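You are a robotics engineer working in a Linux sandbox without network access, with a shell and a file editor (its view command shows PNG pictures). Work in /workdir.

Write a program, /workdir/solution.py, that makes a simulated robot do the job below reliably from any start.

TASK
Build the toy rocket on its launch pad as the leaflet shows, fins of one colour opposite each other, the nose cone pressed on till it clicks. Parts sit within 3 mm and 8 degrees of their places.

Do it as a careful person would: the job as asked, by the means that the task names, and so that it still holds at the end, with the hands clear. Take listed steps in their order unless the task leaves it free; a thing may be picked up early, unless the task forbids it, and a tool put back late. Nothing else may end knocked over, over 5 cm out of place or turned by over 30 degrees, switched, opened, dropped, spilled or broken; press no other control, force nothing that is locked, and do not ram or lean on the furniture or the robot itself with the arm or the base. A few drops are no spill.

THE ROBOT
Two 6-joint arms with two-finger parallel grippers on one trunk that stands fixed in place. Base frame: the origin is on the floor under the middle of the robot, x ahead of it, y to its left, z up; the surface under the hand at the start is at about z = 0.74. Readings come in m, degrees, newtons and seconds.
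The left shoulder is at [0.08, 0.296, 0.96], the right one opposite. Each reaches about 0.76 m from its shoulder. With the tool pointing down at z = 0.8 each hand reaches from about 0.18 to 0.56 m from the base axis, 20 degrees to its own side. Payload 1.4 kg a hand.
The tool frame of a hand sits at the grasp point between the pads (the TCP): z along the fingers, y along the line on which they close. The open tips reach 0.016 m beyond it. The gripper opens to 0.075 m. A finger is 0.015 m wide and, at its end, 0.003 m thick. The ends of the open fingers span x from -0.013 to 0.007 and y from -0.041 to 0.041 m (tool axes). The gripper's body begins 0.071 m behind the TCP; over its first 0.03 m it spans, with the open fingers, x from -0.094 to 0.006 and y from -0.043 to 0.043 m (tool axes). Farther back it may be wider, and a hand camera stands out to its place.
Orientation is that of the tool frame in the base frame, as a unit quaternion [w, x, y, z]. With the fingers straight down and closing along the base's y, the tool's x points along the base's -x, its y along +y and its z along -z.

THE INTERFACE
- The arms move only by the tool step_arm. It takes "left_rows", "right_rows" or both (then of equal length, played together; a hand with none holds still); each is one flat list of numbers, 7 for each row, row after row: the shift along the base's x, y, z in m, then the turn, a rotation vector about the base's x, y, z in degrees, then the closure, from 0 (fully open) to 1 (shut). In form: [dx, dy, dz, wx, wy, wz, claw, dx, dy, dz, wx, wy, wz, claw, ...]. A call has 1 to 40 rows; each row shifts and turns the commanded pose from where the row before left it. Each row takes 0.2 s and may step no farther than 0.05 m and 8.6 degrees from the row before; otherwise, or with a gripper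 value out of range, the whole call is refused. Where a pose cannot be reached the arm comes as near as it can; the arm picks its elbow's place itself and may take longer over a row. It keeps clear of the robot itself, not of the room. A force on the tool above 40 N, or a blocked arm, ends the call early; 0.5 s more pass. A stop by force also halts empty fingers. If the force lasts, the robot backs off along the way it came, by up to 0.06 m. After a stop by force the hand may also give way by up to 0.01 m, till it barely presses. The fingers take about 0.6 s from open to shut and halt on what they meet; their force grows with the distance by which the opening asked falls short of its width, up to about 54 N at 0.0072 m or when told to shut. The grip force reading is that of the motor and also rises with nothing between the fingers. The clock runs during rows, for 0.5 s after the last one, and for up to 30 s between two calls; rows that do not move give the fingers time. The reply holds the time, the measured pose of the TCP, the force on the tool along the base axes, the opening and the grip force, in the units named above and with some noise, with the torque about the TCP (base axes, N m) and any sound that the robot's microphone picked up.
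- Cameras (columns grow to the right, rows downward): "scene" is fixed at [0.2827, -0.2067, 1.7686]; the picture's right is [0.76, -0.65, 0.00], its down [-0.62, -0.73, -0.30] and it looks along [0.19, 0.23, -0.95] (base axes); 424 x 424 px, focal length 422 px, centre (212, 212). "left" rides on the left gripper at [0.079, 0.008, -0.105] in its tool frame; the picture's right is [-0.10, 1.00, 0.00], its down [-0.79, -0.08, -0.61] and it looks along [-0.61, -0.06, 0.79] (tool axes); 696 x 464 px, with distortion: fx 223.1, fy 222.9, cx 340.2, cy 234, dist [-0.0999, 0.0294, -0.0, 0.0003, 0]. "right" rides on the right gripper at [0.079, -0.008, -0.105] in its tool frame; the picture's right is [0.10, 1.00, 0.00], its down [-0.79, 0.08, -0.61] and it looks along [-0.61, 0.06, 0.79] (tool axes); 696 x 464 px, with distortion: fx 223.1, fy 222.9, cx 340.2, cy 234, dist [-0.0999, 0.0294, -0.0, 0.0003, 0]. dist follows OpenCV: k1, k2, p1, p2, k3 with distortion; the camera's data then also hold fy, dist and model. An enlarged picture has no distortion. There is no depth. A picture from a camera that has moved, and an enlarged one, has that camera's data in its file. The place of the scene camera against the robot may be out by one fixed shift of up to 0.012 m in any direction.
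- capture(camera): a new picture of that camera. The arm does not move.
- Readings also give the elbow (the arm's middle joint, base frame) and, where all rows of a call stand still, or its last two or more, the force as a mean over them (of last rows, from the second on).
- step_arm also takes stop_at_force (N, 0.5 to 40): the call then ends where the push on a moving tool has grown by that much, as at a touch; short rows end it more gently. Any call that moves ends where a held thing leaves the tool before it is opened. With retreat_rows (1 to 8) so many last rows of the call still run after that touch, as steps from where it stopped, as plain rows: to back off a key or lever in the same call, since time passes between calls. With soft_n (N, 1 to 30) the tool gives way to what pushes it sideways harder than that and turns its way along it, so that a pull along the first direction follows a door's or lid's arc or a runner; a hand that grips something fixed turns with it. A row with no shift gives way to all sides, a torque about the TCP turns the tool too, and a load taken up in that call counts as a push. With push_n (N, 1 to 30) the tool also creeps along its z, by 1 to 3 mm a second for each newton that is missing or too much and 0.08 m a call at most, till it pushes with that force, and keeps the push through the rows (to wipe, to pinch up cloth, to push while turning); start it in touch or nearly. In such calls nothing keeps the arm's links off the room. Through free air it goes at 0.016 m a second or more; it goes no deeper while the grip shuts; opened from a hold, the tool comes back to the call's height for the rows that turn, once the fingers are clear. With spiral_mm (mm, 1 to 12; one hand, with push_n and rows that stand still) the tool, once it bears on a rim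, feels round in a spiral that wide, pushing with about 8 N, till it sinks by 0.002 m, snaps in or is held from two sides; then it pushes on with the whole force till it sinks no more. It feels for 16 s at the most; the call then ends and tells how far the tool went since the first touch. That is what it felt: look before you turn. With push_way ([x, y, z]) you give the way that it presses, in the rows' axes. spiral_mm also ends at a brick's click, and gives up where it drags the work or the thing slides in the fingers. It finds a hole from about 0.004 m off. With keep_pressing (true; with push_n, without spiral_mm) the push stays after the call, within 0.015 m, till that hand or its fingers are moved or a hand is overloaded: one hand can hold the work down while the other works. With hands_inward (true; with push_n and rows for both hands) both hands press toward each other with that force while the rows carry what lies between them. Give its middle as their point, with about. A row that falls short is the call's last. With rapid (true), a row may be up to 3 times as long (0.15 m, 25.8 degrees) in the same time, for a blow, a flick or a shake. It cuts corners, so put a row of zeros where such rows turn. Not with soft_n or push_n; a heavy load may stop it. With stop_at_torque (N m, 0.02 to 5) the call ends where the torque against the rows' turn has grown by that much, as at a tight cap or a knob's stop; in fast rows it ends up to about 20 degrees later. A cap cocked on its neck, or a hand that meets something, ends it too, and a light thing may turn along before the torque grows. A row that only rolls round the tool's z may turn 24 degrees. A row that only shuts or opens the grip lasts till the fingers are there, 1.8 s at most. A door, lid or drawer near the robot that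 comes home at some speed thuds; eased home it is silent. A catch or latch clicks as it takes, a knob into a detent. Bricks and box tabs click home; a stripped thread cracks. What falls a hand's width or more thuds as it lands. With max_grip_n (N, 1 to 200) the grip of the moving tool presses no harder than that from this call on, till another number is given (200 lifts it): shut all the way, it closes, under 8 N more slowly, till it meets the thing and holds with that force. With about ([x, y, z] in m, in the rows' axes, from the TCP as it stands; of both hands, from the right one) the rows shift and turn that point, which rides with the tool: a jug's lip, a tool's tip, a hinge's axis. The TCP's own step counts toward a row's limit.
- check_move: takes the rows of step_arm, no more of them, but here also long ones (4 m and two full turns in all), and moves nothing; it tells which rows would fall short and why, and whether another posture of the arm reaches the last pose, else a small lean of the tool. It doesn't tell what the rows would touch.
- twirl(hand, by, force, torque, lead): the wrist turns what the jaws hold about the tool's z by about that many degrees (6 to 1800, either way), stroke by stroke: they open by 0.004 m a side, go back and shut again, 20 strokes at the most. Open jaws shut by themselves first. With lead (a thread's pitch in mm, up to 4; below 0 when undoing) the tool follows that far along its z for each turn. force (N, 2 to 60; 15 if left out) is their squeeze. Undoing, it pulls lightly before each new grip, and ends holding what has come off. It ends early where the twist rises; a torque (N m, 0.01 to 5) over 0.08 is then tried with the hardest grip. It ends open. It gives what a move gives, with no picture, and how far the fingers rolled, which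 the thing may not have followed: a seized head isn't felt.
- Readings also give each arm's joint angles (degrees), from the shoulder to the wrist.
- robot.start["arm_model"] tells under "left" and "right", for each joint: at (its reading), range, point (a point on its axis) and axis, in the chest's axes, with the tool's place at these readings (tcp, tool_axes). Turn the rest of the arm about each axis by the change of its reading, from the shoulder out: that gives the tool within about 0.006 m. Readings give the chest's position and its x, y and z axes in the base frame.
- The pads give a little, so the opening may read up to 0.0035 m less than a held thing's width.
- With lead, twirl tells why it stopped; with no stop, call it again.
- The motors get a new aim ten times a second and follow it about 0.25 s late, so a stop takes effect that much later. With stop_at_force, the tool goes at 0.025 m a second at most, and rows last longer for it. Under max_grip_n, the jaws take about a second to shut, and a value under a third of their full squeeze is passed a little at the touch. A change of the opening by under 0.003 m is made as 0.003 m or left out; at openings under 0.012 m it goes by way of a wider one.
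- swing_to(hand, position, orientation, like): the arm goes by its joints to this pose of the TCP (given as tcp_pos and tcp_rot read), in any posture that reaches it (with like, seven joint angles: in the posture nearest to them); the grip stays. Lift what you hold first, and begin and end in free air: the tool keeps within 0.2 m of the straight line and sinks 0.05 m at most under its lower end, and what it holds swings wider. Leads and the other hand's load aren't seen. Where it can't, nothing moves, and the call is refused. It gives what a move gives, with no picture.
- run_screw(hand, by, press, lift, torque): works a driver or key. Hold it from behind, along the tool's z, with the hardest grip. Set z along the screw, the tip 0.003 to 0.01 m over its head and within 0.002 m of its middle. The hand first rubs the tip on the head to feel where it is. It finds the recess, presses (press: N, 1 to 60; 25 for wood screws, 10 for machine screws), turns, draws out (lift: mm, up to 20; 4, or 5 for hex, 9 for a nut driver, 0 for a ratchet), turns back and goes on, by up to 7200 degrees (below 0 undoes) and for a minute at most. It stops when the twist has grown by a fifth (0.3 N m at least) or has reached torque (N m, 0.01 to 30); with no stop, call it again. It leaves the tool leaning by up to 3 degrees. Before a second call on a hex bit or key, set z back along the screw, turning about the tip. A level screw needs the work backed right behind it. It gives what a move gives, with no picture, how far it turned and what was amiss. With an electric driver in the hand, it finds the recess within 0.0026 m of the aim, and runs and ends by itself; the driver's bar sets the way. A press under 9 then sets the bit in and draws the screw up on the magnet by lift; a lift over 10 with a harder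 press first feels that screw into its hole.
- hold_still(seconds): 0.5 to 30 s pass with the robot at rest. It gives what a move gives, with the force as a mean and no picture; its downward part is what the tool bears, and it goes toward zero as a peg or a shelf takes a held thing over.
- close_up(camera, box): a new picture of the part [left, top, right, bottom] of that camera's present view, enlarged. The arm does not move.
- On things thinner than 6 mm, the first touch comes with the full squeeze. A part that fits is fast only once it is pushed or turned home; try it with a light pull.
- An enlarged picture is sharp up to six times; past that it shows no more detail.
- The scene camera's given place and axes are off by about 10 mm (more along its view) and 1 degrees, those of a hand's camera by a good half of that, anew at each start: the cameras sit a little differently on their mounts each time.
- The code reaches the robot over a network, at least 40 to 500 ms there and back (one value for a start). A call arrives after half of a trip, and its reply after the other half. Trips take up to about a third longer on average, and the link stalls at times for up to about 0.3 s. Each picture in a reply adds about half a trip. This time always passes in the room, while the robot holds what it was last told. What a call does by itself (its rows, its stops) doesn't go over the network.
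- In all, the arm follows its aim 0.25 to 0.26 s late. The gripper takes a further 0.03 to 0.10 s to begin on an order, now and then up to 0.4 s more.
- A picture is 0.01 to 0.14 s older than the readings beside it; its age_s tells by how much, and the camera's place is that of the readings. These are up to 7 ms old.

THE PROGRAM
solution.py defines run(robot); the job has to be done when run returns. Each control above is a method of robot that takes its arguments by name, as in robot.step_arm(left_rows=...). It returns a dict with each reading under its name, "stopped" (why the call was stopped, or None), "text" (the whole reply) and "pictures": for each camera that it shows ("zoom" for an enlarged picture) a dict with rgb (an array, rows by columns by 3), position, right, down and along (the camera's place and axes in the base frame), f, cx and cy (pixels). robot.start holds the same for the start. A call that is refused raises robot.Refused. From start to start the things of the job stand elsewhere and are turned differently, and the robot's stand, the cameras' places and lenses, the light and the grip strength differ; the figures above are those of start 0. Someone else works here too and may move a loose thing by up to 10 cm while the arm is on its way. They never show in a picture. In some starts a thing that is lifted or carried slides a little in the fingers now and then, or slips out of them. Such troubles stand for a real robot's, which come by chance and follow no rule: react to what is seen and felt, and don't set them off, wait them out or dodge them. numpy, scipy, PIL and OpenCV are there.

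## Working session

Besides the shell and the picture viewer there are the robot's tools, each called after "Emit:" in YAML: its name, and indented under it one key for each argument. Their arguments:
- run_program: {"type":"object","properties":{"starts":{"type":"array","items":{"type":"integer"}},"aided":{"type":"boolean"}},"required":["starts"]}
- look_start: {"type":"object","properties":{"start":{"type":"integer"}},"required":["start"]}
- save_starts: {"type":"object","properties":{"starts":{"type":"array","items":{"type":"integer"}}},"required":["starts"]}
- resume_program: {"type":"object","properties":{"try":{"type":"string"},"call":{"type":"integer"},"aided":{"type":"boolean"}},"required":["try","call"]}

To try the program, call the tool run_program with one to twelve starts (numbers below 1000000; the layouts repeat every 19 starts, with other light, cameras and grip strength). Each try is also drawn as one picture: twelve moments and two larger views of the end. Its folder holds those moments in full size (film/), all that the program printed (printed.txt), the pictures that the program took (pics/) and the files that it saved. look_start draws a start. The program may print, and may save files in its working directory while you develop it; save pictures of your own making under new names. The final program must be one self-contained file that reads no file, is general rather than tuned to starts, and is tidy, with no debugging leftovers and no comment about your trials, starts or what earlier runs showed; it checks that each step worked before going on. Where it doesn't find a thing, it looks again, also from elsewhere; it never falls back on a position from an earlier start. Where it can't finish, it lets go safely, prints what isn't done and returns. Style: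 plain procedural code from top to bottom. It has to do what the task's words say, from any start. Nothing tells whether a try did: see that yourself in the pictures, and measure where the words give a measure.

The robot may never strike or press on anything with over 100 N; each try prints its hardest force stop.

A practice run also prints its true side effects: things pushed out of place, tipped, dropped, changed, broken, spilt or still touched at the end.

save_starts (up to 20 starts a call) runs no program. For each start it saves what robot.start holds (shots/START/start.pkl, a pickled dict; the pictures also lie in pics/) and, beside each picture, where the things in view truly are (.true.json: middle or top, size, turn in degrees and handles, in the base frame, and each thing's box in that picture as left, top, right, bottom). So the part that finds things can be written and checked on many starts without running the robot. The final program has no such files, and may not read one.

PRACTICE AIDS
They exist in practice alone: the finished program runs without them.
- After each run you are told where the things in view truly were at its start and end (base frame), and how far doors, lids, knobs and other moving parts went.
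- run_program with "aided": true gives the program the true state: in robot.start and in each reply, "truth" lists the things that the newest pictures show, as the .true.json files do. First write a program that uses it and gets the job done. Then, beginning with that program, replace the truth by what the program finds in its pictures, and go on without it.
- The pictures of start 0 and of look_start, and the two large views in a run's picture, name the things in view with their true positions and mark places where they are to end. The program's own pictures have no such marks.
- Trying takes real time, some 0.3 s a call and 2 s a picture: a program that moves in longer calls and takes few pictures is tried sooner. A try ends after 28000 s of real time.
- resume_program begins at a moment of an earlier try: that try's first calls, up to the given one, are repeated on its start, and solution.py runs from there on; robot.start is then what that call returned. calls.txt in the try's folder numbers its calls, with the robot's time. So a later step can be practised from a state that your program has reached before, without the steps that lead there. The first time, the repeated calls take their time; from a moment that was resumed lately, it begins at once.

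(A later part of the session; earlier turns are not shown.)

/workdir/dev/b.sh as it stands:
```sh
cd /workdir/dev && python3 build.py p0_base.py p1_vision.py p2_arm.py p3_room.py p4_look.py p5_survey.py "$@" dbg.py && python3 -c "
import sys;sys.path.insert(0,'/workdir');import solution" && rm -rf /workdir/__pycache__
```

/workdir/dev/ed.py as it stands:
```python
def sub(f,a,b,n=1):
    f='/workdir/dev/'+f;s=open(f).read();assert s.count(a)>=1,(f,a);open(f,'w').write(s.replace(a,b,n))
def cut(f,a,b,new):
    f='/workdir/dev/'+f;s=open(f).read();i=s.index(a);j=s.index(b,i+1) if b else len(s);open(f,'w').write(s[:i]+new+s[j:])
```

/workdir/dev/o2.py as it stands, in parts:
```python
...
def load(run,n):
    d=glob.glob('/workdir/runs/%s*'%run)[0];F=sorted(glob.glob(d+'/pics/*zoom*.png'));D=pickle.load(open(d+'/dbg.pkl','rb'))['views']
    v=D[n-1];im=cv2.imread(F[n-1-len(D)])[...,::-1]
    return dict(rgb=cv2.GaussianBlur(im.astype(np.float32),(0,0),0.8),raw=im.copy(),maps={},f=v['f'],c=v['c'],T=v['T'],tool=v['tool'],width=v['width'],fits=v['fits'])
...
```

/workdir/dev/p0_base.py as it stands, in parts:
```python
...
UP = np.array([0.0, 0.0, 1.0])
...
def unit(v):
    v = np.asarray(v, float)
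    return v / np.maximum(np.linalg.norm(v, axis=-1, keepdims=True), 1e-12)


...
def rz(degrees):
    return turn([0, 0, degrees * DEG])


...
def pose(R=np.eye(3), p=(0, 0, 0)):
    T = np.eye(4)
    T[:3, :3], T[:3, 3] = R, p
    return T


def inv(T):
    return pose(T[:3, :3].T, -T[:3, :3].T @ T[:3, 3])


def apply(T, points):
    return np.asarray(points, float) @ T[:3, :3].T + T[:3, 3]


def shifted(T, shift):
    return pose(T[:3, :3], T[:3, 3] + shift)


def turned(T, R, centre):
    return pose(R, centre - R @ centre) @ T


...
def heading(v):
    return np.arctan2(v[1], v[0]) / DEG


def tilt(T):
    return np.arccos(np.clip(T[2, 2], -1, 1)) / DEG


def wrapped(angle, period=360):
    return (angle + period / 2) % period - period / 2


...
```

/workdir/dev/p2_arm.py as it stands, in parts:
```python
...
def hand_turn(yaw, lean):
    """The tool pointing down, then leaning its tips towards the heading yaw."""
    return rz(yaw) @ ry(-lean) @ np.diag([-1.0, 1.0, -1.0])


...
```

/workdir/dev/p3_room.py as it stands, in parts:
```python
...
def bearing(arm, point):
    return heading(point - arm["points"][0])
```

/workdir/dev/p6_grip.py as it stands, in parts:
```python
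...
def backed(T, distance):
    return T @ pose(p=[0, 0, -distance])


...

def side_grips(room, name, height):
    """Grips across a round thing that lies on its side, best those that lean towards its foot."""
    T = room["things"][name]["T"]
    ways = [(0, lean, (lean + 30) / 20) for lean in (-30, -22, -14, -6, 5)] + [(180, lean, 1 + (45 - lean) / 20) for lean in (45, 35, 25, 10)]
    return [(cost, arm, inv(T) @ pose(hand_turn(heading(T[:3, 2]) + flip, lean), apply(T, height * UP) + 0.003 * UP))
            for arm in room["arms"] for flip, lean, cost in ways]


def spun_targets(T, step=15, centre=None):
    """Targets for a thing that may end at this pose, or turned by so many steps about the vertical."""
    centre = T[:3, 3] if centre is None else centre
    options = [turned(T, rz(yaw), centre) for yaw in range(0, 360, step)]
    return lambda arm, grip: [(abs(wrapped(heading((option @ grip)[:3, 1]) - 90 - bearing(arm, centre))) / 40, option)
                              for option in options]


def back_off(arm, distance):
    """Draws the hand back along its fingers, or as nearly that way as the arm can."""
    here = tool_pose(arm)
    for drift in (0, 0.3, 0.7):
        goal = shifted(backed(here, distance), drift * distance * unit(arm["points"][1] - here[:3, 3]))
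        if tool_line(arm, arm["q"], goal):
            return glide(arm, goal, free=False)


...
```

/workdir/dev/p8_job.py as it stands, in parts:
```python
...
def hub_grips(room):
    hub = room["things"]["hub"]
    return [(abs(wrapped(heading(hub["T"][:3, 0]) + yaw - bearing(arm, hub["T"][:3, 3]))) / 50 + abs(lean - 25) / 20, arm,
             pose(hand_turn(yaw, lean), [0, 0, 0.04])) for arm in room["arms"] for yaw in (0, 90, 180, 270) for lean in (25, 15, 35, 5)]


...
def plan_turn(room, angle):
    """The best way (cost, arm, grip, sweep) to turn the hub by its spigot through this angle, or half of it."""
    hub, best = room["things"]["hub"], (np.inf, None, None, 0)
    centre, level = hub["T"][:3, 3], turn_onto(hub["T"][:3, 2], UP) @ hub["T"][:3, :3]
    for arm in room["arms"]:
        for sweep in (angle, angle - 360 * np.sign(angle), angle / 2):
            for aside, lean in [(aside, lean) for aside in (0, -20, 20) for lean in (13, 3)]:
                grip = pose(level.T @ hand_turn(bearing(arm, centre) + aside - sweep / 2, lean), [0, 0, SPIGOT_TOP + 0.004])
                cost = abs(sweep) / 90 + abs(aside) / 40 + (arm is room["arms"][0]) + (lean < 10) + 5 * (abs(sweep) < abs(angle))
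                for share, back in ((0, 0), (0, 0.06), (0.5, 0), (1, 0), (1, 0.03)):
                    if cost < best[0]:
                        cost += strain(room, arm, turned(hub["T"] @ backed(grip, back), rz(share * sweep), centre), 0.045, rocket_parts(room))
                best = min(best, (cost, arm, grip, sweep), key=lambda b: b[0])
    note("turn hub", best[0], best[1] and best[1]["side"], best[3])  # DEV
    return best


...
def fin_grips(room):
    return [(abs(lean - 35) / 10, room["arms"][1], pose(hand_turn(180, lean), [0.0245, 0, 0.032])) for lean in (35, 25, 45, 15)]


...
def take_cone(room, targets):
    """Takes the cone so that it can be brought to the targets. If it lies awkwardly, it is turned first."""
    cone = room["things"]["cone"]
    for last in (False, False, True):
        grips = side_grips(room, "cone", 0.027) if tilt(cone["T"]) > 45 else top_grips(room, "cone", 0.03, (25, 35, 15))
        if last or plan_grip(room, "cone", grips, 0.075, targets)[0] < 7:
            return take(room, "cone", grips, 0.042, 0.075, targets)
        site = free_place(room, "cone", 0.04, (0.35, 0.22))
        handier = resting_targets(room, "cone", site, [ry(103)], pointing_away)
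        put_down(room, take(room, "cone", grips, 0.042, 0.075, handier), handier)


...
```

```bash
cd /workdir/dev && python3 - <<'E'
from ed import *
sub('p6_grip.py','''    return T @ pose(p=[0, 0, -distance])''','''    """The tool's pose drawn back from T, half way between straight up and along its fingers."""
    return shifted(T, distance * unit(UP - T[:3, 2]))''')
cut('p6_grip.py','def side_grips','def back_off','''def side_grips(room, name, height):
    """Grips across a round thing that lies on its side."""
    T = room["things"][name]["T"]
    return [(abs(lean) / 60, arm, inv(T) @ pose(hand_turn(heading(T[:3, 2]) + flip, lean), apply(T, height * UP) + 0.004 * UP))
            for arm in room["arms"] for flip in (0, 180) for lean in (-30, -22, -12, 0, 12, 25, 35, 45)]


def spun_targets(T, step=15, centre=None):
    """Targets for a thing that may end at this pose, or turned by so many steps about the vertical.
    The best are those where the hand faces away from its shoulder and doesn't lean far."""
    centre = T[:3, 3] if centre is None else centre
    options = [turned(T, rz(yaw), centre) for yaw in range(0, 360, step)]
    return lambda arm, grip: [(abs(wrapped(heading((option @ grip)[:3, 1]) - 90 - bearing(arm, centre))) / 40
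                               + max(0, 115 - tilt(option @ grip)) / 10, option) for option in options]


''')
sub('p6_grip.py','Draws the hand back along its fingers, or as nearly that way as the arm can.','Draws the hand back, and towards the shoulder if it must.')
sub('p8_job.py','for lean in (25, 15, 35, 5)]','for lean in (25, 15, 35, 5, -5, -15)]')
sub('p8_job.py','pose(hand_turn(180, lean), [0.0245, 0, 0.032])) for lean in (35, 25, 45, 15)]','pose(hand_turn(180, lean), [0.028 - lean * 1e-4, 0, 0.032]))\n            for lean in (35, 25, 45, 17)]')
sub('p8_job.py','''turned(hub["T"] @ backed(grip, back), rz(share * sweep), centre)''','''turned(backed(hub["T"] @ grip, back), rz(share * sweep), centre)''')
sub('p8_job.py','targets)[0] < 7:','targets)[0] < 8:')
E
sed -i 's/p\[0\]>7/p[0]>8/' o5.py
sh b.sh p6_grip.py p7_fit.py p8_job.py; time (python3 o5.py 0 1 2 3 4 5 6 7 8 9 > /tmp/a.txt 2>&1 & python3 o5.py 10 11 12 13 14 15 16 17 18 > /tmp/b.txt 2>&1; wait); cat /tmp/a.txt /tmp/b.txt; rm -rf ../__pycache__
```

```text
 0 site [0.39 0.17] pad 0.1l hub 1.1l turn 3.0l 2.0l fins 3.2r 3.2r 2.9r 2.9r ins 0.0 tube 0.0l cone [0.33 0.31] 3.6l 2.3l 2.3l 3.5l 4.3l 3.5l 7.9l52.9l(0.6l) press 1.3l
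 1 site [0.34 0.13] pad 0.2l hub 0.8r turn 3.0l 2.0l fins 3.2r 3.2r 2.9r 2.9r ins 0.0 tube 0.0l cone [0.46 0.2 ] inf-(0.9l) 4.7l 2.6l 3.7l 6.8l55.6l(8.3l) 6.4l inf-(0.9l) press 1.3l
 2 site [ 0.41 -0.04] pad 0.1r hub 1.0r turn 2.0r 1.0r fins 3.2r 3.2r 2.9r 2.9r ins 0.0 tube 0.0l cone [0.49 0.23] inf-(0.5l) 5.0l 1.9l 4.1l 4.1l 4.1l 2.1l inf-(0.5l) press 1.3l
 3 site [0.4  0.12] pad 0.1l hub 0.9l turn 3.0l 2.0l fins 3.2r 3.2r 2.9r 2.9r ins 0.0 tube 0.0l cone [0.33 0.29] 2.3l 2.0l 2.0l 3.4l 4.9l 3.4l 6.5l 4.7l press 1.3l
 4 site [0.41 0.02] pad 0.0l hub 0.3r turn 2.8r 1.0r fins 3.2r 3.2r 2.9r 2.9r ins 0.0 tube 0.0l cone [0.48 0.16] inf-(1.2l)59.0l(4.6l) 2.1l 3.5l 3.5l 9.0l(3.6l) 6.2l inf-(1.2l) press 1.3l
 5 site [0.39 0.05] pad 0.1l hub 0.8l turn 3.0l 1.0r fins 3.2r 3.2r 2.9r 2.9r ins 0.0 tube 0.0l cone [0.42 0.3 ] 5.8l 3.1l 2.1l 3.6l 3.6l 3.6l 2.1l 3.1l press 1.3l
 6 site [0.39 0.07] pad 0.1l hub 0.7r turn 3.0l 2.0l fins 3.2r 3.2r 2.9r 2.9r ins 0.0 tube 0.0l cone [0.44 0.27] 6.2l 3.3l 2.0l 3.5l 3.5l 3.5l 3.3l 3.9l press 1.3l
 7 site [0.39 0.04] pad 0.2r hub 0.4r turn 2.8r 1.0r fins 3.2r 3.2r 2.9r 2.9r ins 0.0 tube 0.0l cone [0.28 0.22] 2.1l 2.1l 2.1l 7.4l60.0l(8.5l) 7.4l 2.1l 4.0l press 1.3l
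 8 site [0.41 0.07] pad 0.1l hub 0.9l turn 3.0l 2.0l fins 3.2r 3.2r 2.9r 2.9r ins 0.7 STAND 2.9l tube 0.0l cone [ 0.28 -0.03] 7.5r29.2l(2.2l) 5.5r 6.6l56.4l(8.7l) 9.8l(3.2l) 6.9r 2.8r press 1.3l
 9 site [0.4  0.07] pad 0.0l hub 0.6l turn 3.0l 2.0l fins 3.2r 3.2r 2.9r 2.9r ins 0.0 STAND 4.1l tube 0.1r cone [0.38 0.23] 3.2l 2.0l 2.0l 3.5l 3.5l 3.5l30.6l(0.5l) 4.9l press 1.3l
10 site [0.39 0.04] pad 0.1l hub 1.3l turn 2.8r 1.0r fins 3.2r 3.6r 3.1r 3.5r ins 0.0 tube 0.0l cone [0.25 0.28] 2.1l 2.1l 2.1l56.6l(8.5l)69.1l(8.8l)56.2l(8.5l) 2.1l 2.1l press 1.3l
11 site [0.39 0.04] pad 0.2l hub 1.1r turn 2.8r 1.0r fins 3.2r 3.2r 2.9r 2.9r ins 0.0 tube 0.0l cone [0.45 0.18]71.8l(1.2l)66.7l(11.3l) 6.1l 3.5l 3.5l32.7l(5.7l) 9.7l(1.7l)67.2l(1.6l) press 1.3l
12 site [0.39 0.13] pad 0.0l hub 1.1r turn 3.0l 2.0l fins 3.2r 3.2r 2.9r 2.9r ins 0.0 tube 0.0l cone [0.54 0.31] inf-(1.7l) inf-(1.7l) 2.7l 3.4l 3.4l 3.4l 2.1l inf-(1.7l) press 1.3l
13 site [0.4  0.04] pad 0.1r hub 0.2r turn 3.0l 1.0r fins 3.2r 3.2r 2.9r 2.9r ins 0.0 tube 0.0l cone [0.58 0.04] inf-(50.3l) inf-(3.2r) inf-(inf-)28.3l(34.7l)19.4l(25.3l)29.0r(35.7r) inf-(inf-) inf-(3.9l) press 1.3l
14 site [ 0.35 -0.1 ] pad 0.0r hub 0.5l turn 2.0r 1.0r fins 3.2r 3.2r 2.9r 2.9r ins 0.0 tube 0.0l cone [0.31 0.12] 2.7l 2.1l 2.8l 3.5l 6.9l 2.8l 3.2l 2.4r press 1.3r
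15 site [0.38 0.04] pad 0.0l hub 0.5l turn 2.5r 1.0r fins 6.5r 6.0r 6.3r 5.8r ins 0.0 tube 0.4r cone [0.38 0.25]56.1l(0.5l)31.5l(0.8r) 2.1l 3.5l 3.5l 3.4l 5.4l31.5l(1.2l) press 1.3r
16 site [0.39 0.04] pad 0.1l hub 9.6r turn 2.8r 1.0r fins 5.2r 5.9r 5.2r 6.6r ins 0.0 tube 0.4l cone [0.41 0.21]54.7l(0.5l)30.3l(1.2l) 2.1l 3.5l 3.5l 4.1l11.8l(0.5l)30.3l(1.2l) press 1.3l
17 site [0.38 0.06] pad 0.1r hub 0.3l turn 3.0l 1.0r fins 3.2r 3.2r 2.9r 2.9r ins 0.0 tube 0.0l cone [0.39 0.24] 3.4l 2.2l 2.1l 3.5l 3.5l 3.5r11.2l(0.5l) 3.6l press 1.3l
18 site [0.39 0.04] pad 0.0r hub 0.6r turn 2.8r 1.0r fins 3.2r 3.2r 2.9r 2.9r ins 0.0 tube 0.1l cone [0.32 0.3 ] 2.3l 2.1l 2.1l 3.5l 6.3l 3.5l 2.1l 2.1l press 1.3l
real	0m58.637s
user	1m49.535s
sys	0m0.122s
```

Emit:
run_program:
  starts: [1,13,9,16]
  aided: true

```text
start 1: the program ran to its end; ended at 1360 s after 825 calls; force stops 0; side effects: none; picture: runs/018_start1/film.png
truly, at the start (base frame, m): launch pad middle [0.567, 0.044, 0.791], turned 43.0 degrees; fin hub middle [0.353, 0.014, 0.782], turned -172.0 degrees; yellow rocket fin middle [0.445, -0.087, 0.775], turned -178.0 degrees; blue rocket fin middle [0.447, -0.123, 0.775], turned -178.0 degrees; yellow rocket fin middle [0.448, -0.159, 0.775], turned -178.0 degrees; blue rocket fin middle [0.449, -0.195, 0.775], turned -178.0 degrees; rocket body tube middle [0.435, 0.268, 0.796], turned 91.0 degrees; nose cone middle [0.463, 0.199, 0.769], turned -78.0 degrees; green project board middle [0.428, 0.048, 0.744], turned -88.0 degrees; fin holder middle [0.446, -0.141, 0.756], turned -88.0 degrees
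truly, at the end (base frame, m): launch pad middle [0.334, 0.09, 0.791], turned -9.0 degrees; fin hub middle [0.333, 0.09, 0.796], turned -38.0 degrees; yellow rocket fin middle [0.364, 0.067, 0.789], turned -38.0 degrees; blue rocket fin middle [0.357, 0.119, 0.789], turned 51.0 degrees; yellow rocket fin middle [0.303, 0.113, 0.789], turned 143.0 degrees; blue rocket fin middle [0.31, 0.059, 0.789], turned -126.0 degrees; rocket body tube middle [0.343, 0.253, 0.796], turned 97.0 degrees; nose cone middle [0.468, 0.2, 0.769], turned -32.0 degrees; fin holder middle [0.445, -0.137, 0.756], turned -87.0 degrees; green project board middle [0.428, 0.048, 0.744], turned -88.0 degrees
Trouble: the left arm was stopped in row 9 (left hand): the held thing left the tool; the commanded pose is now the measured one
Trouble: the fingers have missed the hub
Trouble: the fingers have missed the hub
Trouble: the hub is not where it was
Trouble: the fingers have missed the hub
Trouble: the hub is not where it was
Trouble: the tube doesn't sit in the fingers as it did
Trouble: the tube doesn't sit in the fingers as it did
Trouble: the tube doesn't sit in the fingers as it did
Trouble: the tube doesn't sit in the fingers as it did
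Trouble: the tube doesn't sit in the fingers as it did
Trouble: the tube doesn't sit in the fingers as it did
Not done: the body tube, the nose cone

start 13: the program ran to its end; ended at 841 s after 448 calls; force stops 0; side effects: none; picture: runs/018_start13/film.png
truly, at the start (base frame, m): launch pad middle [0.488, -0.101, 0.791], turned 65.0 degrees; fin hub middle [0.304, 0.128, 0.782], turned -111.0 degrees; yellow rocket fin middle [0.357, -0.151, 0.775], turned -180.0 degrees; blue rocket fin middle [0.357, -0.187, 0.775], turned -180.0 degrees; yellow rocket fin middle [0.357, -0.223, 0.775], turned -180.0 degrees; blue rocket fin middle [0.357, -0.259, 0.775], turned -180.0 degrees; rocket body tube middle [0.471, 0.209, 0.796], turned -56.0 degrees; nose cone middle [0.581, 0.039, 0.76], turned -139.0 degrees; fin holder middle [0.355, -0.205, 0.756], turned -90.0 degrees; green project board middle [0.345, -0.015, 0.744], turned -90.0 degrees; rocket leaflet middle [0.716, -0.111, 0.873], turned -84.0 degrees
truly, at the end (base frame, m): launch pad middle [0.394, 0.032, 0.791], turned 90.0 degrees; fin hub middle [0.394, 0.032, 0.796], turned -46.0 degrees; yellow rocket fin middle [0.42, 0.004, 0.789], turned -46.0 degrees; blue rocket fin middle [0.421, 0.058, 0.789], turned 44.0 degrees; yellow rocket fin middle [0.368, 0.06, 0.789], turned 134.0 degrees; blue rocket fin middle [0.366, 0.006, 0.789], turned -136.0 degrees; rocket body tube middle [0.73, 0.317, 0.762], turned -176.0 degrees; nose cone middle [0.581, 0.039, 0.76], turned -139.0 degrees; fin holder middle [0.355, -0.201, 0.756], turned -90.0 degrees; green project board middle [0.345, -0.015, 0.744], turned -90.0 degrees
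Trouble: the holder is not where it was
Trouble: the first yellow fin is not where it was
Trouble: the holder is not where it was
Trouble: the left arm was stopped in row 7 (left hand): the held thing left the tool; the commanded pose is now the measured one
Trouble: no hand can take the tube
Trouble: no hand can take the tube
Trouble: no hand can take the tube
Trouble: no hand can take the tube
Trouble: no hand can take the tube
Not done: the body tube, the nose cone

start 9: the program ran to its end; ended at 872 s after 460 calls; force stops 0; side effects: none; picture: runs/018_start9/film.png
truly, at the start (base frame, m): launch pad middle [0.488, 0.15, 0.791], turned 74.0 degrees; fin hub middle [0.273, 0.14, 0.782], turned 32.0 degrees; yellow rocket fin middle [0.359, -0.047, 0.775], turned 180.0 degrees; blue rocket fin middle [0.359, -0.083, 0.775], turned 180.0 degrees; yellow rocket fin middle [0.359, -0.119, 0.775], turned 180.0 degrees; blue rocket fin middle [0.359, -0.155, 0.775], turned 180.0 degrees; rocket body tube middle [0.413, 0.491, 0.761], turned -3.0 degrees; nose cone middle [0.382, 0.233, 0.769], turned -55.0 degrees; fin holder middle [0.357, -0.101, 0.756], turned -90.0 degrees; green project board middle [0.347, 0.089, 0.744], turned -90.0 degrees
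truly, at the end (base frame, m): launch pad middle [0.415, 0.071, 0.791], turned 60.0 degrees; fin hub middle [0.415, 0.07, 0.796], turned -46.0 degrees; yellow rocket fin middle [0.388, 0.097, 0.789], turned 134.0 degrees; blue rocket fin middle [0.442, 0.097, 0.789], turned 44.0 degrees; yellow rocket fin middle [0.442, 0.043, 0.789], turned -46.0 degrees; blue rocket fin middle [0.388, 0.043, 0.789], turned -136.0 degrees; rocket body tube middle [0.416, 0.07, 0.86], turned 132.0 degrees; nose cone middle [0.376, 0.221, 0.769], turned -61.0 degrees; fin holder middle [0.357, -0.101, 0.756], turned -89.0 degrees; green project board middle [0.347, 0.09, 0.744], turned -90.0 degrees
Trouble: the cone can't be brought to its place
Trouble: the cone can't be brought to its place
Trouble: the cone can't be brought to its place
Trouble: the cone can't be brought to its place
Trouble: the cone can't be brought to its place
Trouble: the cone can't be brought to its place
Not done: the nose cone

start 16: the program ran to its end; ended at 632 s after 358 calls; force stops 0; side effects: none; picture: runs/018_start16/film.png
truly, at the start (base frame, m): launch pad middle [0.424, 0.061, 0.791], turned 98.0 degrees; fin hub middle [0.219, 0.002, 0.782], turned 67.0 degrees; yellow rocket fin middle [0.314, -0.12, 0.775], turned 174.0 degrees; blue rocket fin middle [0.31, -0.156, 0.775], turned 174.0 degrees; yellow rocket fin middle [0.307, -0.192, 0.775], turned 174.0 degrees; blue rocket fin middle [0.303, -0.227, 0.775], turned 174.0 degrees; rocket body tube middle [0.314, 0.267, 0.796], turned 6.0 degrees; nose cone middle [0.414, 0.211, 0.769], turned 61.0 degrees; fin holder middle [0.307, -0.174, 0.756], turned -96.0 degrees; green project board middle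 [0.315, 0.017, 0.744], turned -96.0 degrees; rocket leaflet middle [0.675, -0.129, 0.873], turned -108.0 degrees
truly, at the end (base frame, m): launch pad middle [0.381, 0.078, 0.791], turned 102.0 degrees; fin hub middle [0.371, -0.116, 0.782], turned 28.0 degrees; yellow rocket fin middle [0.314, -0.12, 0.775], turned 174.0 degrees; blue rocket fin middle [0.31, -0.156, 0.775], turned 174.0 degrees; yellow rocket fin middle [0.307, -0.192, 0.775], turned 174.0 degrees; blue rocket fin middle [0.303, -0.227, 0.775], turned 174.0 degrees; rocket body tube middle [0.314, 0.267, 0.796], turned 6.0 degrees; nose cone middle [0.414, 0.211, 0.769], turned 61.0 degrees; fin holder middle [0.307, -0.174, 0.756], turned -96.0 degrees; green project board middle [0.315, 0.017, 0.744], turned -96.0 degrees
Trouble: the fingers have missed the hub
Trouble: the fingers have missed the hub
Trouble: the fingers have missed the hub
Trouble: the hub won't go onto the post
Trouble: the hub won't go onto the post
Trouble: the hub won't go onto the post
Trouble: the hub is not where it was
Not done: the hub, finding the fins, the first yellow fin, the second yellow fin, the first blue fin, the second blue fin, the body tube, the nose cone
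```

```bash
cd /workdir && cat > dev/l.sh <<'E'
# usage: l.sh RUN from to [grep -v pattern]
awk -F'[][|]' -v a=$2 -v b=$3 '$2>=a && $2<=b' /workdir/runs/$1*/out.txt | grep -v "${4:-^$}" | sed 's/  */ /g; s/\[ /[/g' | cut -c1-${W:-150}
E
grep -n "TROUBLE\|CHECKP" runs/018_start1/out.txt | cut -c1-130; sh dev/l.sh 018_start1/../018_start1 0 0 >/dev/null; sed -i 's#runs/$1\*/#runs/$1/#' dev/l.sh; sh dev/l.sh 018_start1 40 150 "search\|look from"
```

```text
67:[55|45] CHECKPOINT 1 55
76:[73|47] TROUBLE the left arm was stopped in row 9 (left hand): the held thing left the tool; the commanded pose is now the meas
132:[139|78] CHECKPOINT 2 139
155:[174|84] CHECKPOINT 3 174
163:[176|85] CHECKPOINT 4 176
209:[232|101] CHECKPOINT 5 232
217:[253|103] TROUBLE the fingers have missed the hub
259:[293|113] TROUBLE the fingers have missed the hub
328:[401|132] TROUBLE the hub is not where it was
401:[477|152] CHECKPOINT 6 477
453:[555|169] CHECKPOINT 7 555
462:[576|171] TROUBLE the fingers have missed the hub
502:[615|181] TROUBLE the hub is not where it was
567:[675|198] CHECKPOINT 8 675
582:[701|203] TROUBLE the tube doesn't sit in the fingers as it did
619:[722|213] TROUBLE the tube doesn't sit in the fingers as it did
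654:[740|220] TROUBLE the tube doesn't sit in the fingers as it did
691:[761|230] TROUBLE the tube doesn't sit in the fingers as it did
732:[786|244] TROUBLE the tube doesn't sit in the fingers as it did
772:[810|257] TROUBLE the tube doesn't sit in the fingers as it did
[40|33] fingers right 0.871 [-0.3 -2.8 -1.8] [0.146 -0.055 -0.008]
[45|38] travel right [0.27 -0.36 1.02] routes [111.2] 20
[49|41] travel right [0.33 -0.16 0.98] routes [107.3] 20
[54|45] travel right [0.29 -0.36 1.02] routes [120.] 20
[55|45] board [0.247 -0.289] [0.573 0.391]
[55|45] hub [0.335 0.014 0.785] err [-17.6 -0.1 3.4] tilt 0.574 0 yaw 7.72 -172 n 6
[55|45] holder [0.43 -0.14 0.755] err [-15.7 0.6 -1.1] tilt 3.14 0 yaw 2.53 -88 n 3
[55|45] pad [0.549 0.042 0.795] err [-18.2 -2.2 3.5] tilt 0.622 0 yaw -2.55 43 n 2
[55|45] tube [0.418 0.267 0.795] err [-17.2 -1. -1.3] tilt 0.936 0 yaw -4.54 91 n 2
[55|45] cone [0.458 0.214 0.763] err [-4.6 15.2 -6.3] tilt 101 103 yaw 142 -78 n 1
[55|45] first yellow fin not found
[55|45] second yellow fin not found
[55|45] first blue fin not found
[55|45] second blue fin not found
[55|45] left [-0. -1.2 1.1 3.4 -0.1 1.4] [0.239 -0.033 -0.03 ] [0.079 0.678 -0.044] slack [-0.43 -0.917 -1.061 -1.032 -0.549 -0.483 0.504 0.965 1.06 0
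[55|45] right [0.1 -2. 1.3 2.4 -0.3 1.2] [0.291 0.046 -0.032] [-0.602 0.652 0.02 ] slack [-0.301 -0.913 -0.82 -1.008 -0.677 -0.544 0.546 0.829 0.947 0
[55|45] floor 50.4 far 0.624 cpu 25
[55|45] CHECKPOINT 1 55
[55|45] free place pad [0.124 0.34 0.13 ]
[55|45] plan pad 0.148 left [0.433 -0.234 -0.871]
[56|45] travel left [0.536 0.049 0.872] routes [27.] 20
[58|46] sight pad left [0.929] [3. -1.7 5.5 -0.7 -0.3 0. ]
[65|47] sight pad left [0.9] [0.524 0.16 -0.139 -0.028 -0.031 0. ]
[70|47] at grip pad [0.51 0.434 -0.043]
[72|47] width 17.3 49.9
[73|47] >> step_arm {} stopped in row 9 (left hand): the held thing left the tool; the commanded pose is now the measured one ['stopped in row 9 (left
[73|47] TROUBLE the left arm was stopped in row 9 (left hand): the held thing left the tool; the commanded pose is now the measured one
[77|47] travel left [0.29 0.36 1.02] routes [35.6] 20
[78|47] travel left [0.27 0.17 1.03] routes [112.7] 20
[89|57] travel left [0.27 0.36 1.02] routes [111.7] 20
[98|65] moved [-18.2 -9.6 14.6] [1.7 0.7 -1.6]
[98|65] travel left [0.33 0.16 0.98] routes [116.5] 20
[105|71] travel left [0.29 0.36 1.02] routes [120.6] 20
[106|71] travel right [0.27 -0.17 1.03] routes [112.6] 20
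[109|73] travel right [0.29 -0.36 1.02] routes [111.9] 20
[110|73] hub [0.34 0.011 0.783] err [-13.5 -2.8 1.2] tilt 0.669 0 yaw 8.21 -172 n 1
[110|73] holder [0.431 -0.143 0.756] err [-15.3 -2.3 -0.5] tilt 1.63 0 yaw 1.63 -88 n 1
[110|73] pad [0.549 0.043 0.793] err [-14. -2.7 1.8] tilt 0.627 0 yaw -2.44 44 n 1
[110|73] tube [0.421 0.267 0.797] err [-14.3 -1.3 1.3] tilt 0.851 0 yaw -4.74 91 n 1
[110|73] cone [0.443 0.203 0.775] err [-21.4 3.5 6.1] tilt 103 103 yaw 138 -78 n 1
[110|73] first yellow fin not found
[110|73] second yellow fin not found
[110|73] first blue fin not found
[110|73] second blue fin not found
[110|73] left [-0.1 0.5 -0.5 4. -0.4 1.1] [0.635 -0.094 -0.218] [-0.362 0.108 0.04 ] slack [-0.435 -0.764 -0.985 -0.912 -0.669 -0.5 0.538 0.985 0.917 
[110|73] right [-0.3 -1.9 1.2 2.4 -0.2 1.3] [0.361 0.041 -0.043] [-0.611 0.685 0.029] slack [-0.3 -1.1 -0.8 -1.2 -0.5 -0.4 0.6 0.7 1.2 0.5 1.1 0.8]
[110|73] floor 50.2 far 0.624 cpu 34.3
[110|73] free place pad [0.121 0.33 0.14 ]
[110|73] plan pad 0.133 left [0.435 -0.238 -0.869]
[111|73] travel left [0.536 0.051 0.87 ] routes [27.3] 20
[113|74] sight pad left [0.91] [1.5 -1. 0.2 0. -0.2 0. ]
[120|75] sight pad left [0.892] [-0.339 -0.459 -0.343 0.004 -0.003 -0. ]
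[126|75] at grip pad [0.2 -0.3 1.8]
[128|75] width 17.3 49.4
[130|76] sight pad left [0.921] [0.362 -0.011 0.827 0.074 -0.195 -0.001]
[130|76] travel left [0.33 0.14 0.835] routes [25.5] 20
[132|77] sight pad left [0.949] [0.15 0.754 -0.094 0.125 -0.087 -0.001]
[135|77] put down [1.011 -0.585 -0.096 -0.082 -0.251 -0.031]
[139|78] sight pad left [0.905] [0. -1.1 1.2 -0.1 0.1 0. ]
[139|78] CHECKPOINT 2 139
[139|78] plan hub 0.799 right [0.409 0.061 -0.911]
[139|78] travel left [0.29 0.36 1.02] routes [13.5 19. ] 14
[141|78] travel right [0.327 0.01 0.849] routes [19.3] 16.9
[143|79] sight hub right [0.89] [0.5 3.2 9.5 1.5 0.3 -0.7]
[145|80] sight hub right [0.88] [0.247 -0.602 0.463 -0.036 0.255 0.21 ]
[146|80] at grip hub [-0.061 0.659 -0.737]
[148|80] width 43.7 30.4
[150|81] sight hub right [0.755 0.39 0.509 0.467 0.449 0.486] [-0.563 -0.104 0.772 -0.075 -0.37 0.179]
[150|81] travel right [0.33 0.14 0.899] routes [4. 20.6] 20
```

```bash
cd /workdir && sh dev/l.sh 018_start1 150 460 "search\|look from\|^\[[0-9|]*\]     \|travel\|  part\|trim\|felt" | awk '!/sight (hub|holder|pad) .*\[0\.[89][0-9]*\]/' | head -120
```

```text
[150|81] sight hub right [0.755 0.39 0.509 0.467 0.449 0.486] [-0.563 -0.104 0.772 -0.075 -0.37 0.179]
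[166|83] slide 0.012 [-0.1 1.2 2.4 0. 0.3 0.2] [1.9, 1.8, 0.3]
[167|83] slide 0.03 [0.2 0.2 2.9 0.1 0.2 -0. ] [0.3, 0.8, 0.6]
[168|83] slide 0.05 [0.2 1.4 2.3 -0. 0.1 0.2] [-0.2, 0.2, 0.4]
[169|83] slide 0.0728 [-0.8 0.6 3. -0. 0.3 0. ] [0.1, 0.7, 0.8]
[174|84] hub on pad [-0. 0.7 13.3]
[174|84] CHECKPOINT 3 174
[176|85] sight holder right [0.59] [-1.4 -0.1 -0.4 -0.1 1.3 -0.2]
[176|85] fin first yellow fin [0.228 0.889 0.228 0.889 0.039 0.031 0.039 0.031]
[176|85] fin first blue fin [0.022 0.044 0.099 0.792 0.099 0.792]
[176|85] fin second yellow fin [0.2 0.953 0.082 0.045]
[176|85] fin second blue fin [0.336 0.697]
[176|85] CHECKPOINT 4 176
[176|85] plan first yellow fin 3.17 right [0.531 0.019 -0.847]
[179|86] sight holder right [0.688] [2.2 0. 1.6 -0.1 -0.8 1.3]
[179|86] proud first yellow fin 0.937 [0.09 -0.535 0.057 -0.014 0.083 -1.133]
[182|87] sight holder right [0.678] [0.3 -0.1 -0.6 0.3 1.5 -0.5]
[182|87] proud first yellow fin 0.936 [-0.05 -0.041 -0.221 -0.29 0.087 -0.665]
[188|87] at grip first yellow fin [0.6 -1.6 -1.5]
[190|87] width 3.2 30.1
[192|88] sight first yellow fin right [0.853] [-1.3 0.1 1.7 -0.1 -1.2 -0.1]
[195|88] >> step_arm {} None ["left hand out of reach, approached as far as the arm can: row 11 (row 11: the arm would meet the robot's body; short by
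[197|90] first seen [8.6 -3.2 19.3 -0.2 -3. 0.2]
[201|92] hover [0.2 -2.7 1.9 0. -4.5 0.6] lands 0.808
[208|94] hover [1. -1.3 -1.4 -0. -3.2 0.1] lands 0.585
[212|96] hover [-0.2 -0.6 6.9 0.1 -5.1 0.1] lands 1.92
[219|98] hover [0.2 -0.5 0.4 -0. -4.2 -0. ] lands 0.385
[224|100] DOWN first yellow fin 0 [1. -0.2 -6.6 0.3 -5.3 -0.3] [0.1, -1.3, 0.2]
[225|100] slide 0.015 [2.1 -0.1 -5.7 0. -0.9 0.2] [1.5, 2.4, -0.1]
[226|100] slide 0.027 [2. 0.4 0.4 0.1 -0.4 0.1] [-0.2, 1.1, 2.1]
[227|100] slide 0.038 [2.4 0.5 0.4 0.1 -0.5 0. ] [0.7, -0.7, 2.5]
[228|100] slide 0.0482 [2. -1.3 9.4 0. -0.2 0.2] [-2.1, -4.3, 8.5]
[232|101] proud first yellow fin 0.725 [0.422 -0.334 0.027 -0.259 -0.663 -0.439]
[232|101] CHECKPOINT 5 232
[232|101] turn hub 2.99 left 179
[249|103] at grip hub [-16.5 -23.8 -16.5]
[251|103] width 0 5.6
[253|103] TROUBLE the fingers have missed the hub
[272|111] sight holder right [0.635] [-12.3 15. 12.1 0.9 -0.3 0.3]
[272|111] moved [-12.3 15. 12.1] [0.944 -0.334 0.293]
[272|111] fin second yellow fin [0.034 0.042 0.008 0.021 0.008 0.021]
[272|111] fin first blue fin [0.018 0.099 0.123 0.821 0.123 0.821]
[272|111] fin second yellow fin [0.223 0.986 0.049 0.037]
[272|111] fin second blue fin [0.214 0.73 ]
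[272|111] fin None []
[272|111] turn hub 3 left -180
[289|113] at grip hub [-19.1 -23.6 -30.5]
[291|113] width 0.6 0
[293|113] >> step_arm {} None ['left hand out of reach, approached as far as the arm can: row 7 (row 7: joint 4 at its end (1 is at the shoulder); sho
[293|113] TROUBLE the fingers have missed the hub
[294|113] >> step_arm {} None ['left hand out of reach, approached as far as the arm can: row 1 (row 1: joint 4 at its end (1 is at the shoulder); sho
[301|115] moved [14.2 -19.2 -12.2] [-1.3 0.5 -0.7]
[308|120] sight holder right [0.678] [-14.5 19.2 11.6 1.3 -0.5 0.8]
[308|120] moved [-14.5 19.2 11.6] [1.3 -0.5 0.8]
[308|120] fin second yellow fin [0.043 0.056 0.005 0.019 0.005 0.019]
[308|120] fin first blue fin [0.017 0.136 0.108 0.833 0.108 0.833]
[308|120] fin second yellow fin [0.211 0.96 0.027 0.041]
[308|120] fin second blue fin [0.17 0.748]
[308|120] fin None []
[308|120] turn hub 3 left -180
[325|122] at grip hub [-1.8 5.6 1.8]
[327|122] width 28.3 19.4
[332|123] sight hub left [0.618 0.506 0.894] [-6.8 -16.3 0.3 -0.5 0.4 17.2]
[332|123] moved [-6.8 -16.3 0.3] [-0.5 0.4 17.2]
[332|123] turned; off by -19.5
[332|123] turn hub 1.22 left -19.5
[348|125] at grip hub [-2.4 -5.6 -0.5]
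[350|125] width 27.7 19
[355|126] sight hub left [0.115 0.525 0.568 0.128 0.121 0.569] [-6.8 -17.9 -0.8 -0. 0.3 -29.4]
[355|126] moved [-6.8 -17.9 -0.8] [-0. 0.3 -29.4]
[355|126] turned; off by 29.5
[355|126] turn hub 1.33 left 29.5
[358|127] sight hub left [0.659 0.915] [-0.9 0.9 -0.8 -0.2 -0. 35.7]
[358|127] moved [-0.858 0.909 -0.841] [-0.2 -0. 35.7]
[371|128] at grip hub [1.3 1. 2.1]
[373|128] width 27.9 19.2
[378|129] sight hub left [0.339 0.337 0.539 0.523 0.547 0.188] [-11.9 -18. -0.1 -0.1 0.6 26.7]
[378|129] moved [-11.9 -18. -0.1] [-0.1 0.6 26.7]
[378|129] turned; off by -63.4
[378|129] turn hub 1.7 left -63.4
[381|130] sight hub left [0.54 0.595 0.537 0.524 0.538 0.871] [2.1 0.1 -0.1 -0.1 -0.7 -25.8]
[381|130] moved [2.1 0.1 -0.1] [-0.1 -0.7 -25.8]
[394|131] at grip hub [0.9 1.2 -1.3]
[396|131] width 28.1 19.4
[401|132] sight hub left [0.146 0.203 0.179 0.166 0.169 0.157] [-1.3 -4.6 1.9 -2.3 -1.7 43. ]
[401|132] TROUBLE the hub is not where it was
[409|134] moved [12.7 -18.9 -12.1] [-1.2 0.5 -0.8]
[410|135] moved [-6.2 -28.4 0.1] [-0.009 0.105 -0. ]
[416|139] sight holder right [0.641] [-12. 19.1 12.3 1.2 -0.4 0.8]
[416|139] moved [-12. 19.1 12.3] [1.2 -0.4 0.8]
[416|139] fin second yellow fin [0.041 0.042 0.008 0.017 0.008 0.017]
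[416|139] fin first blue fin [0.016 0.099 0.106 0.818 0.106 0.818]
[416|139] fin second yellow fin [0.194 0.971 0.01 0.045]
[416|139] fin second blue fin [0.183 0.764]
[416|139] fin None []
[416|139] turn hub 0.437 right 26.1
[422|141] sight hub right [0.758 0.459 0.564 0.498 0.73 0.543] [-0.111 -0.855 0.334 0.042 -0.065 -0.484]
[428|141] at grip hub [1.1 -0.8 2.3]
[430|141] width 27.7 19.5
[435|142] sight hub right [0.771 0.468 0.615 0.549 0.681 0.519] [0.5 2.4 1.7 1.6 0.2 -0.1]
[435|142] turned; off by -3.54
[435|142] plan second yellow fin 3.17 right [0.566 0.029 -0.824]
[438|143] proud second yellow fin 0.904 [0.014 -0.013 -0.094 0.165 0.121 0.07 ]
[445|144] proud second yellow fin 0.923 [0.099 -0.147 -0.035 -0.268 0.186 -0.226]
[451|144] at grip second yellow fin [-0.2 -1.8 -1.3]
[453|144] width 3.4 29.9
[455|145] sight second yellow fin right [0.893] [0.332 0.435 0.818 -0.607 0.557 0.123]
[458|145] >> step_arm {} None ["left hand out of reach, approached as far as the arm can: row 16 (row 16: the arm would meet the robot's body; short b
[460|147] first seen [11.6 -1.3 18.3 -0.5 -2.2 -0. ]
```

```bash
cd /workdir && W=420 sh dev/l.sh 018_start1 192 254 "search\|^\[[0-9|]*\]     \|  part\|trim\|felt\|sight\|slide\|hover"; grep -h ">>" runs/018_*/out.txt | sed 's/[0-9.]\+/N/g' | cut -c1-200 | sort | uniq -c | sort -rn | head -20; python3 - <<'E'
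import pickle,numpy as np
np.set_printoptions(precision=1,suppress=True,linewidth=200)
D=pickle.load(open('/workdir/runs/018_start1/dbg.pkl','rb'))
for p in D['plays']:
    if p['side']=='left' and 170<p['call']<260:print(p['call'],np.degrees(p['q']),np.degrees(p['aim']-p['q']),p['w'][:3])
E
```

```text
[192|88] travel right [0.308 0.106 0.864] routes [10.5] 8.39
[194|88] look from left 1.33
[194|88] travel left [0.225 0.187 0.933] routes [21.7] 20
[195|88] >> step_arm {} None ["left hand out of reach, approached as far as the arm can: row 11 (row 11: the arm would meet the robot's body; short by 0.004 m and 1.0 degrees)"]
[197|90] first seen [8.6 -3.2 19.3 -0.2 -3. 0.2]
[224|100] DOWN first yellow fin 0 [1. -0.2 -6.6 0.3 -5.3 -0.3] [0.1, -1.3, 0.2]
[232|101] proud first yellow fin 0.725 [0.422 -0.334 0.027 -0.259 -0.663 -0.439]
[232|101] CHECKPOINT 5 232
[232|101] turn hub 2.99 left 179
[232|101] travel right [0.29 -0.36 1.02] routes [20.8] 15.4
[234|101] travel left [0.332 0.149 0.888] routes [40.1] 20
[249|103] at grip hub [-16.5 -23.8 -16.5]
[251|103] width 0 5.6
[253|103] TROUBLE the fingers have missed the hub
      6 [N|N]   >> step_arm {} None ['right hand out of reach, approached as far as the arm can: row N (row N: joint N at its end (N is at the shoulder); short by N m and N degrees)']
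      4 [N|N]   >> step_arm {} None ['left hand out of reach, approached as far as the arm can: row N (row N: joint N at its end (N is at the shoulder); short by N m and N degrees)']
      4 [N|N]   >> step_arm {} None ["right hand out of reach, approached as far as the arm can: row N (row N: the arm would meet the robot's body; short by N m and N degrees)"]
      4 [N|N]   >> step_arm {} None ["left hand out of reach, approached as far as the arm can: row N (row N: the arm would meet the robot's body; short by N m and N degrees)"]
      2 [N|N]   >> step_arm {} stopped in row N (left hand): the held thing left the tool; the commanded pose is now the measured one ['stopped in row N (left hand): the held thing left the tool; the commande
194 [-16.6 -20.8 112.1  59.2  83.3 -16.4] [-0.4 -0.4 -0.2  0.5 -0.6 -0.5] [ 0.2 -0.1 -0.4]
195 [ 23.8 -45.4 142.4  39.1  91.6  -1.8] [13.8 -8.8 11.1 -8.4  3.7  5.5] [0.8 0.1 1.7]
234 [ 24.3 -45.8 143.3  38.   92.1  -1.4] [13.4 -8.4 10.2 -7.4  3.1  5.1] [0.7 0.6 0.6]
235 [ 25.2   6.7 111.4  52.2  81.7 -90.7] [ 5.7  6.3 -2.8  3.1 -5.3 -0.6] [-2.2  0.7 -1.5]
237 [ 26.6   9.1 118.9  42.3  81.2 -89.9] [ 5.7  7.2 -1.8  1.7 -5.7  0.6] [0.2 0.  1.2]
238 [ 27.1   9.6 117.7  43.6  80.4 -90.3] [ 5.7  7.2 -3.6  3.  -5.4 -0.5] [-2.7  1.   0. ]
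239 [ 27.2   9.6 117.7  43.8  80.5 -90.3] [ 5.5  7.2 -3.5  2.8 -5.4  0.2] [-1.1  1.3 -0.7]
240 [ 27.2   9.6 117.7  43.8  80.5 -90.3] [ 5.5  7.1 -3.5  2.8 -5.4  0.2] [-1.8  1.8 -0.1]
241 [ 27.3   9.6 117.7  43.8  80.4 -90.3] [ 5.5  7.1 -3.5  2.8 -5.4  0.2] [-1.7  1.1 -0.1]
242 [ 27.3   9.6 117.6  43.8  80.5 -90.2] [ 5.5  7.1 -3.5  2.8 -5.4  0.2] [-1.9  1.4 -0.1]
244 [ 27.3  11.5 121.4  37.9  80.5 -89.2] [ 5.7  7.5 -2.1  1.6 -5.7  0.4] [1.2 0.  0.9]
245 [ 27.6  12.  120.7  38.7  79.7 -89.9] [ 5.9  7.4 -3.9  3.  -5.3 -0.5] [-2.   2.2 -0.2]
246 [ 27.6  12.1 120.7  38.9  79.7 -90. ] [ 5.9  7.3 -3.9  2.8 -5.3  0.3] [-1.9  1.  -0.3]
247 [ 27.8  12.2 120.6  38.9  79.7 -89.4] [ 5.7  7.2 -3.8  2.8 -5.4  0.6] [-2.4  1.3  0.2]
248 [ 27.8  12.2 120.6  38.8  79.7 -89.6] [ 5.7  7.2 -3.8  2.9 -5.3 -0.8] [-2.1  1.7  0.1]
249 [ 27.8  12.2 120.6  38.9  79.7 -89.8] [ 5.7  7.2 -3.8  2.8 -5.3 -0.6] [-2.   1.2 -0.1]
250 [ 23.4   8.2 121.2  37.   82.4 -90. ] [ 5.2  4.5 -1.2  2.1 -3.2  0.4] [2.  0.1 1. ]
251 [ 23.3   8.2 121.4  36.6  83.  -90. ] [ 5.3  4.5 -1.4  2.4 -3.8  0.4] [ 1.3 -0.9  0.1]
252 [ 23.3   8.2 121.5  36.6  83.  -90. ] [ 5.3  4.6 -1.4  2.5 -3.8  0.4] [ 0.8 -0.6 -0.3]
253 [ 16.8  -0.2 114.7  44.7  84.7 -91.3] [ 5.3  2.1 -1.4  4.6 -3.8  0.1] [-1.1 -0.7 -1.2]
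254 [ 12.6  -0.5 114.6  42.3  86.1 -91.5] [ 5.1  0.9 -0.4  2.6 -1.9  0.4] [ 0.   0.3 -1.7]
255 [ 12.5  -0.6 114.6  41.4  86.8 -91.5] [ 5.2  0.9 -0.4  3.6 -2.6  0.4] [-0.  -0.2 -1.1]
258 [-17.8  -8.2  95.3  67.7  89.5 -13.4] [  0.8 -13.3  14.8  -6.2  -8.3  -1.8] [-0.2 -0.9 -1.4]
259 [27.4 -6.6 90.6 76.2 97.3  4. ] [  7.3  -8.7  13.7 -10.9  -3.5   2.4] [ 2.2 -1.2  2.7]
```

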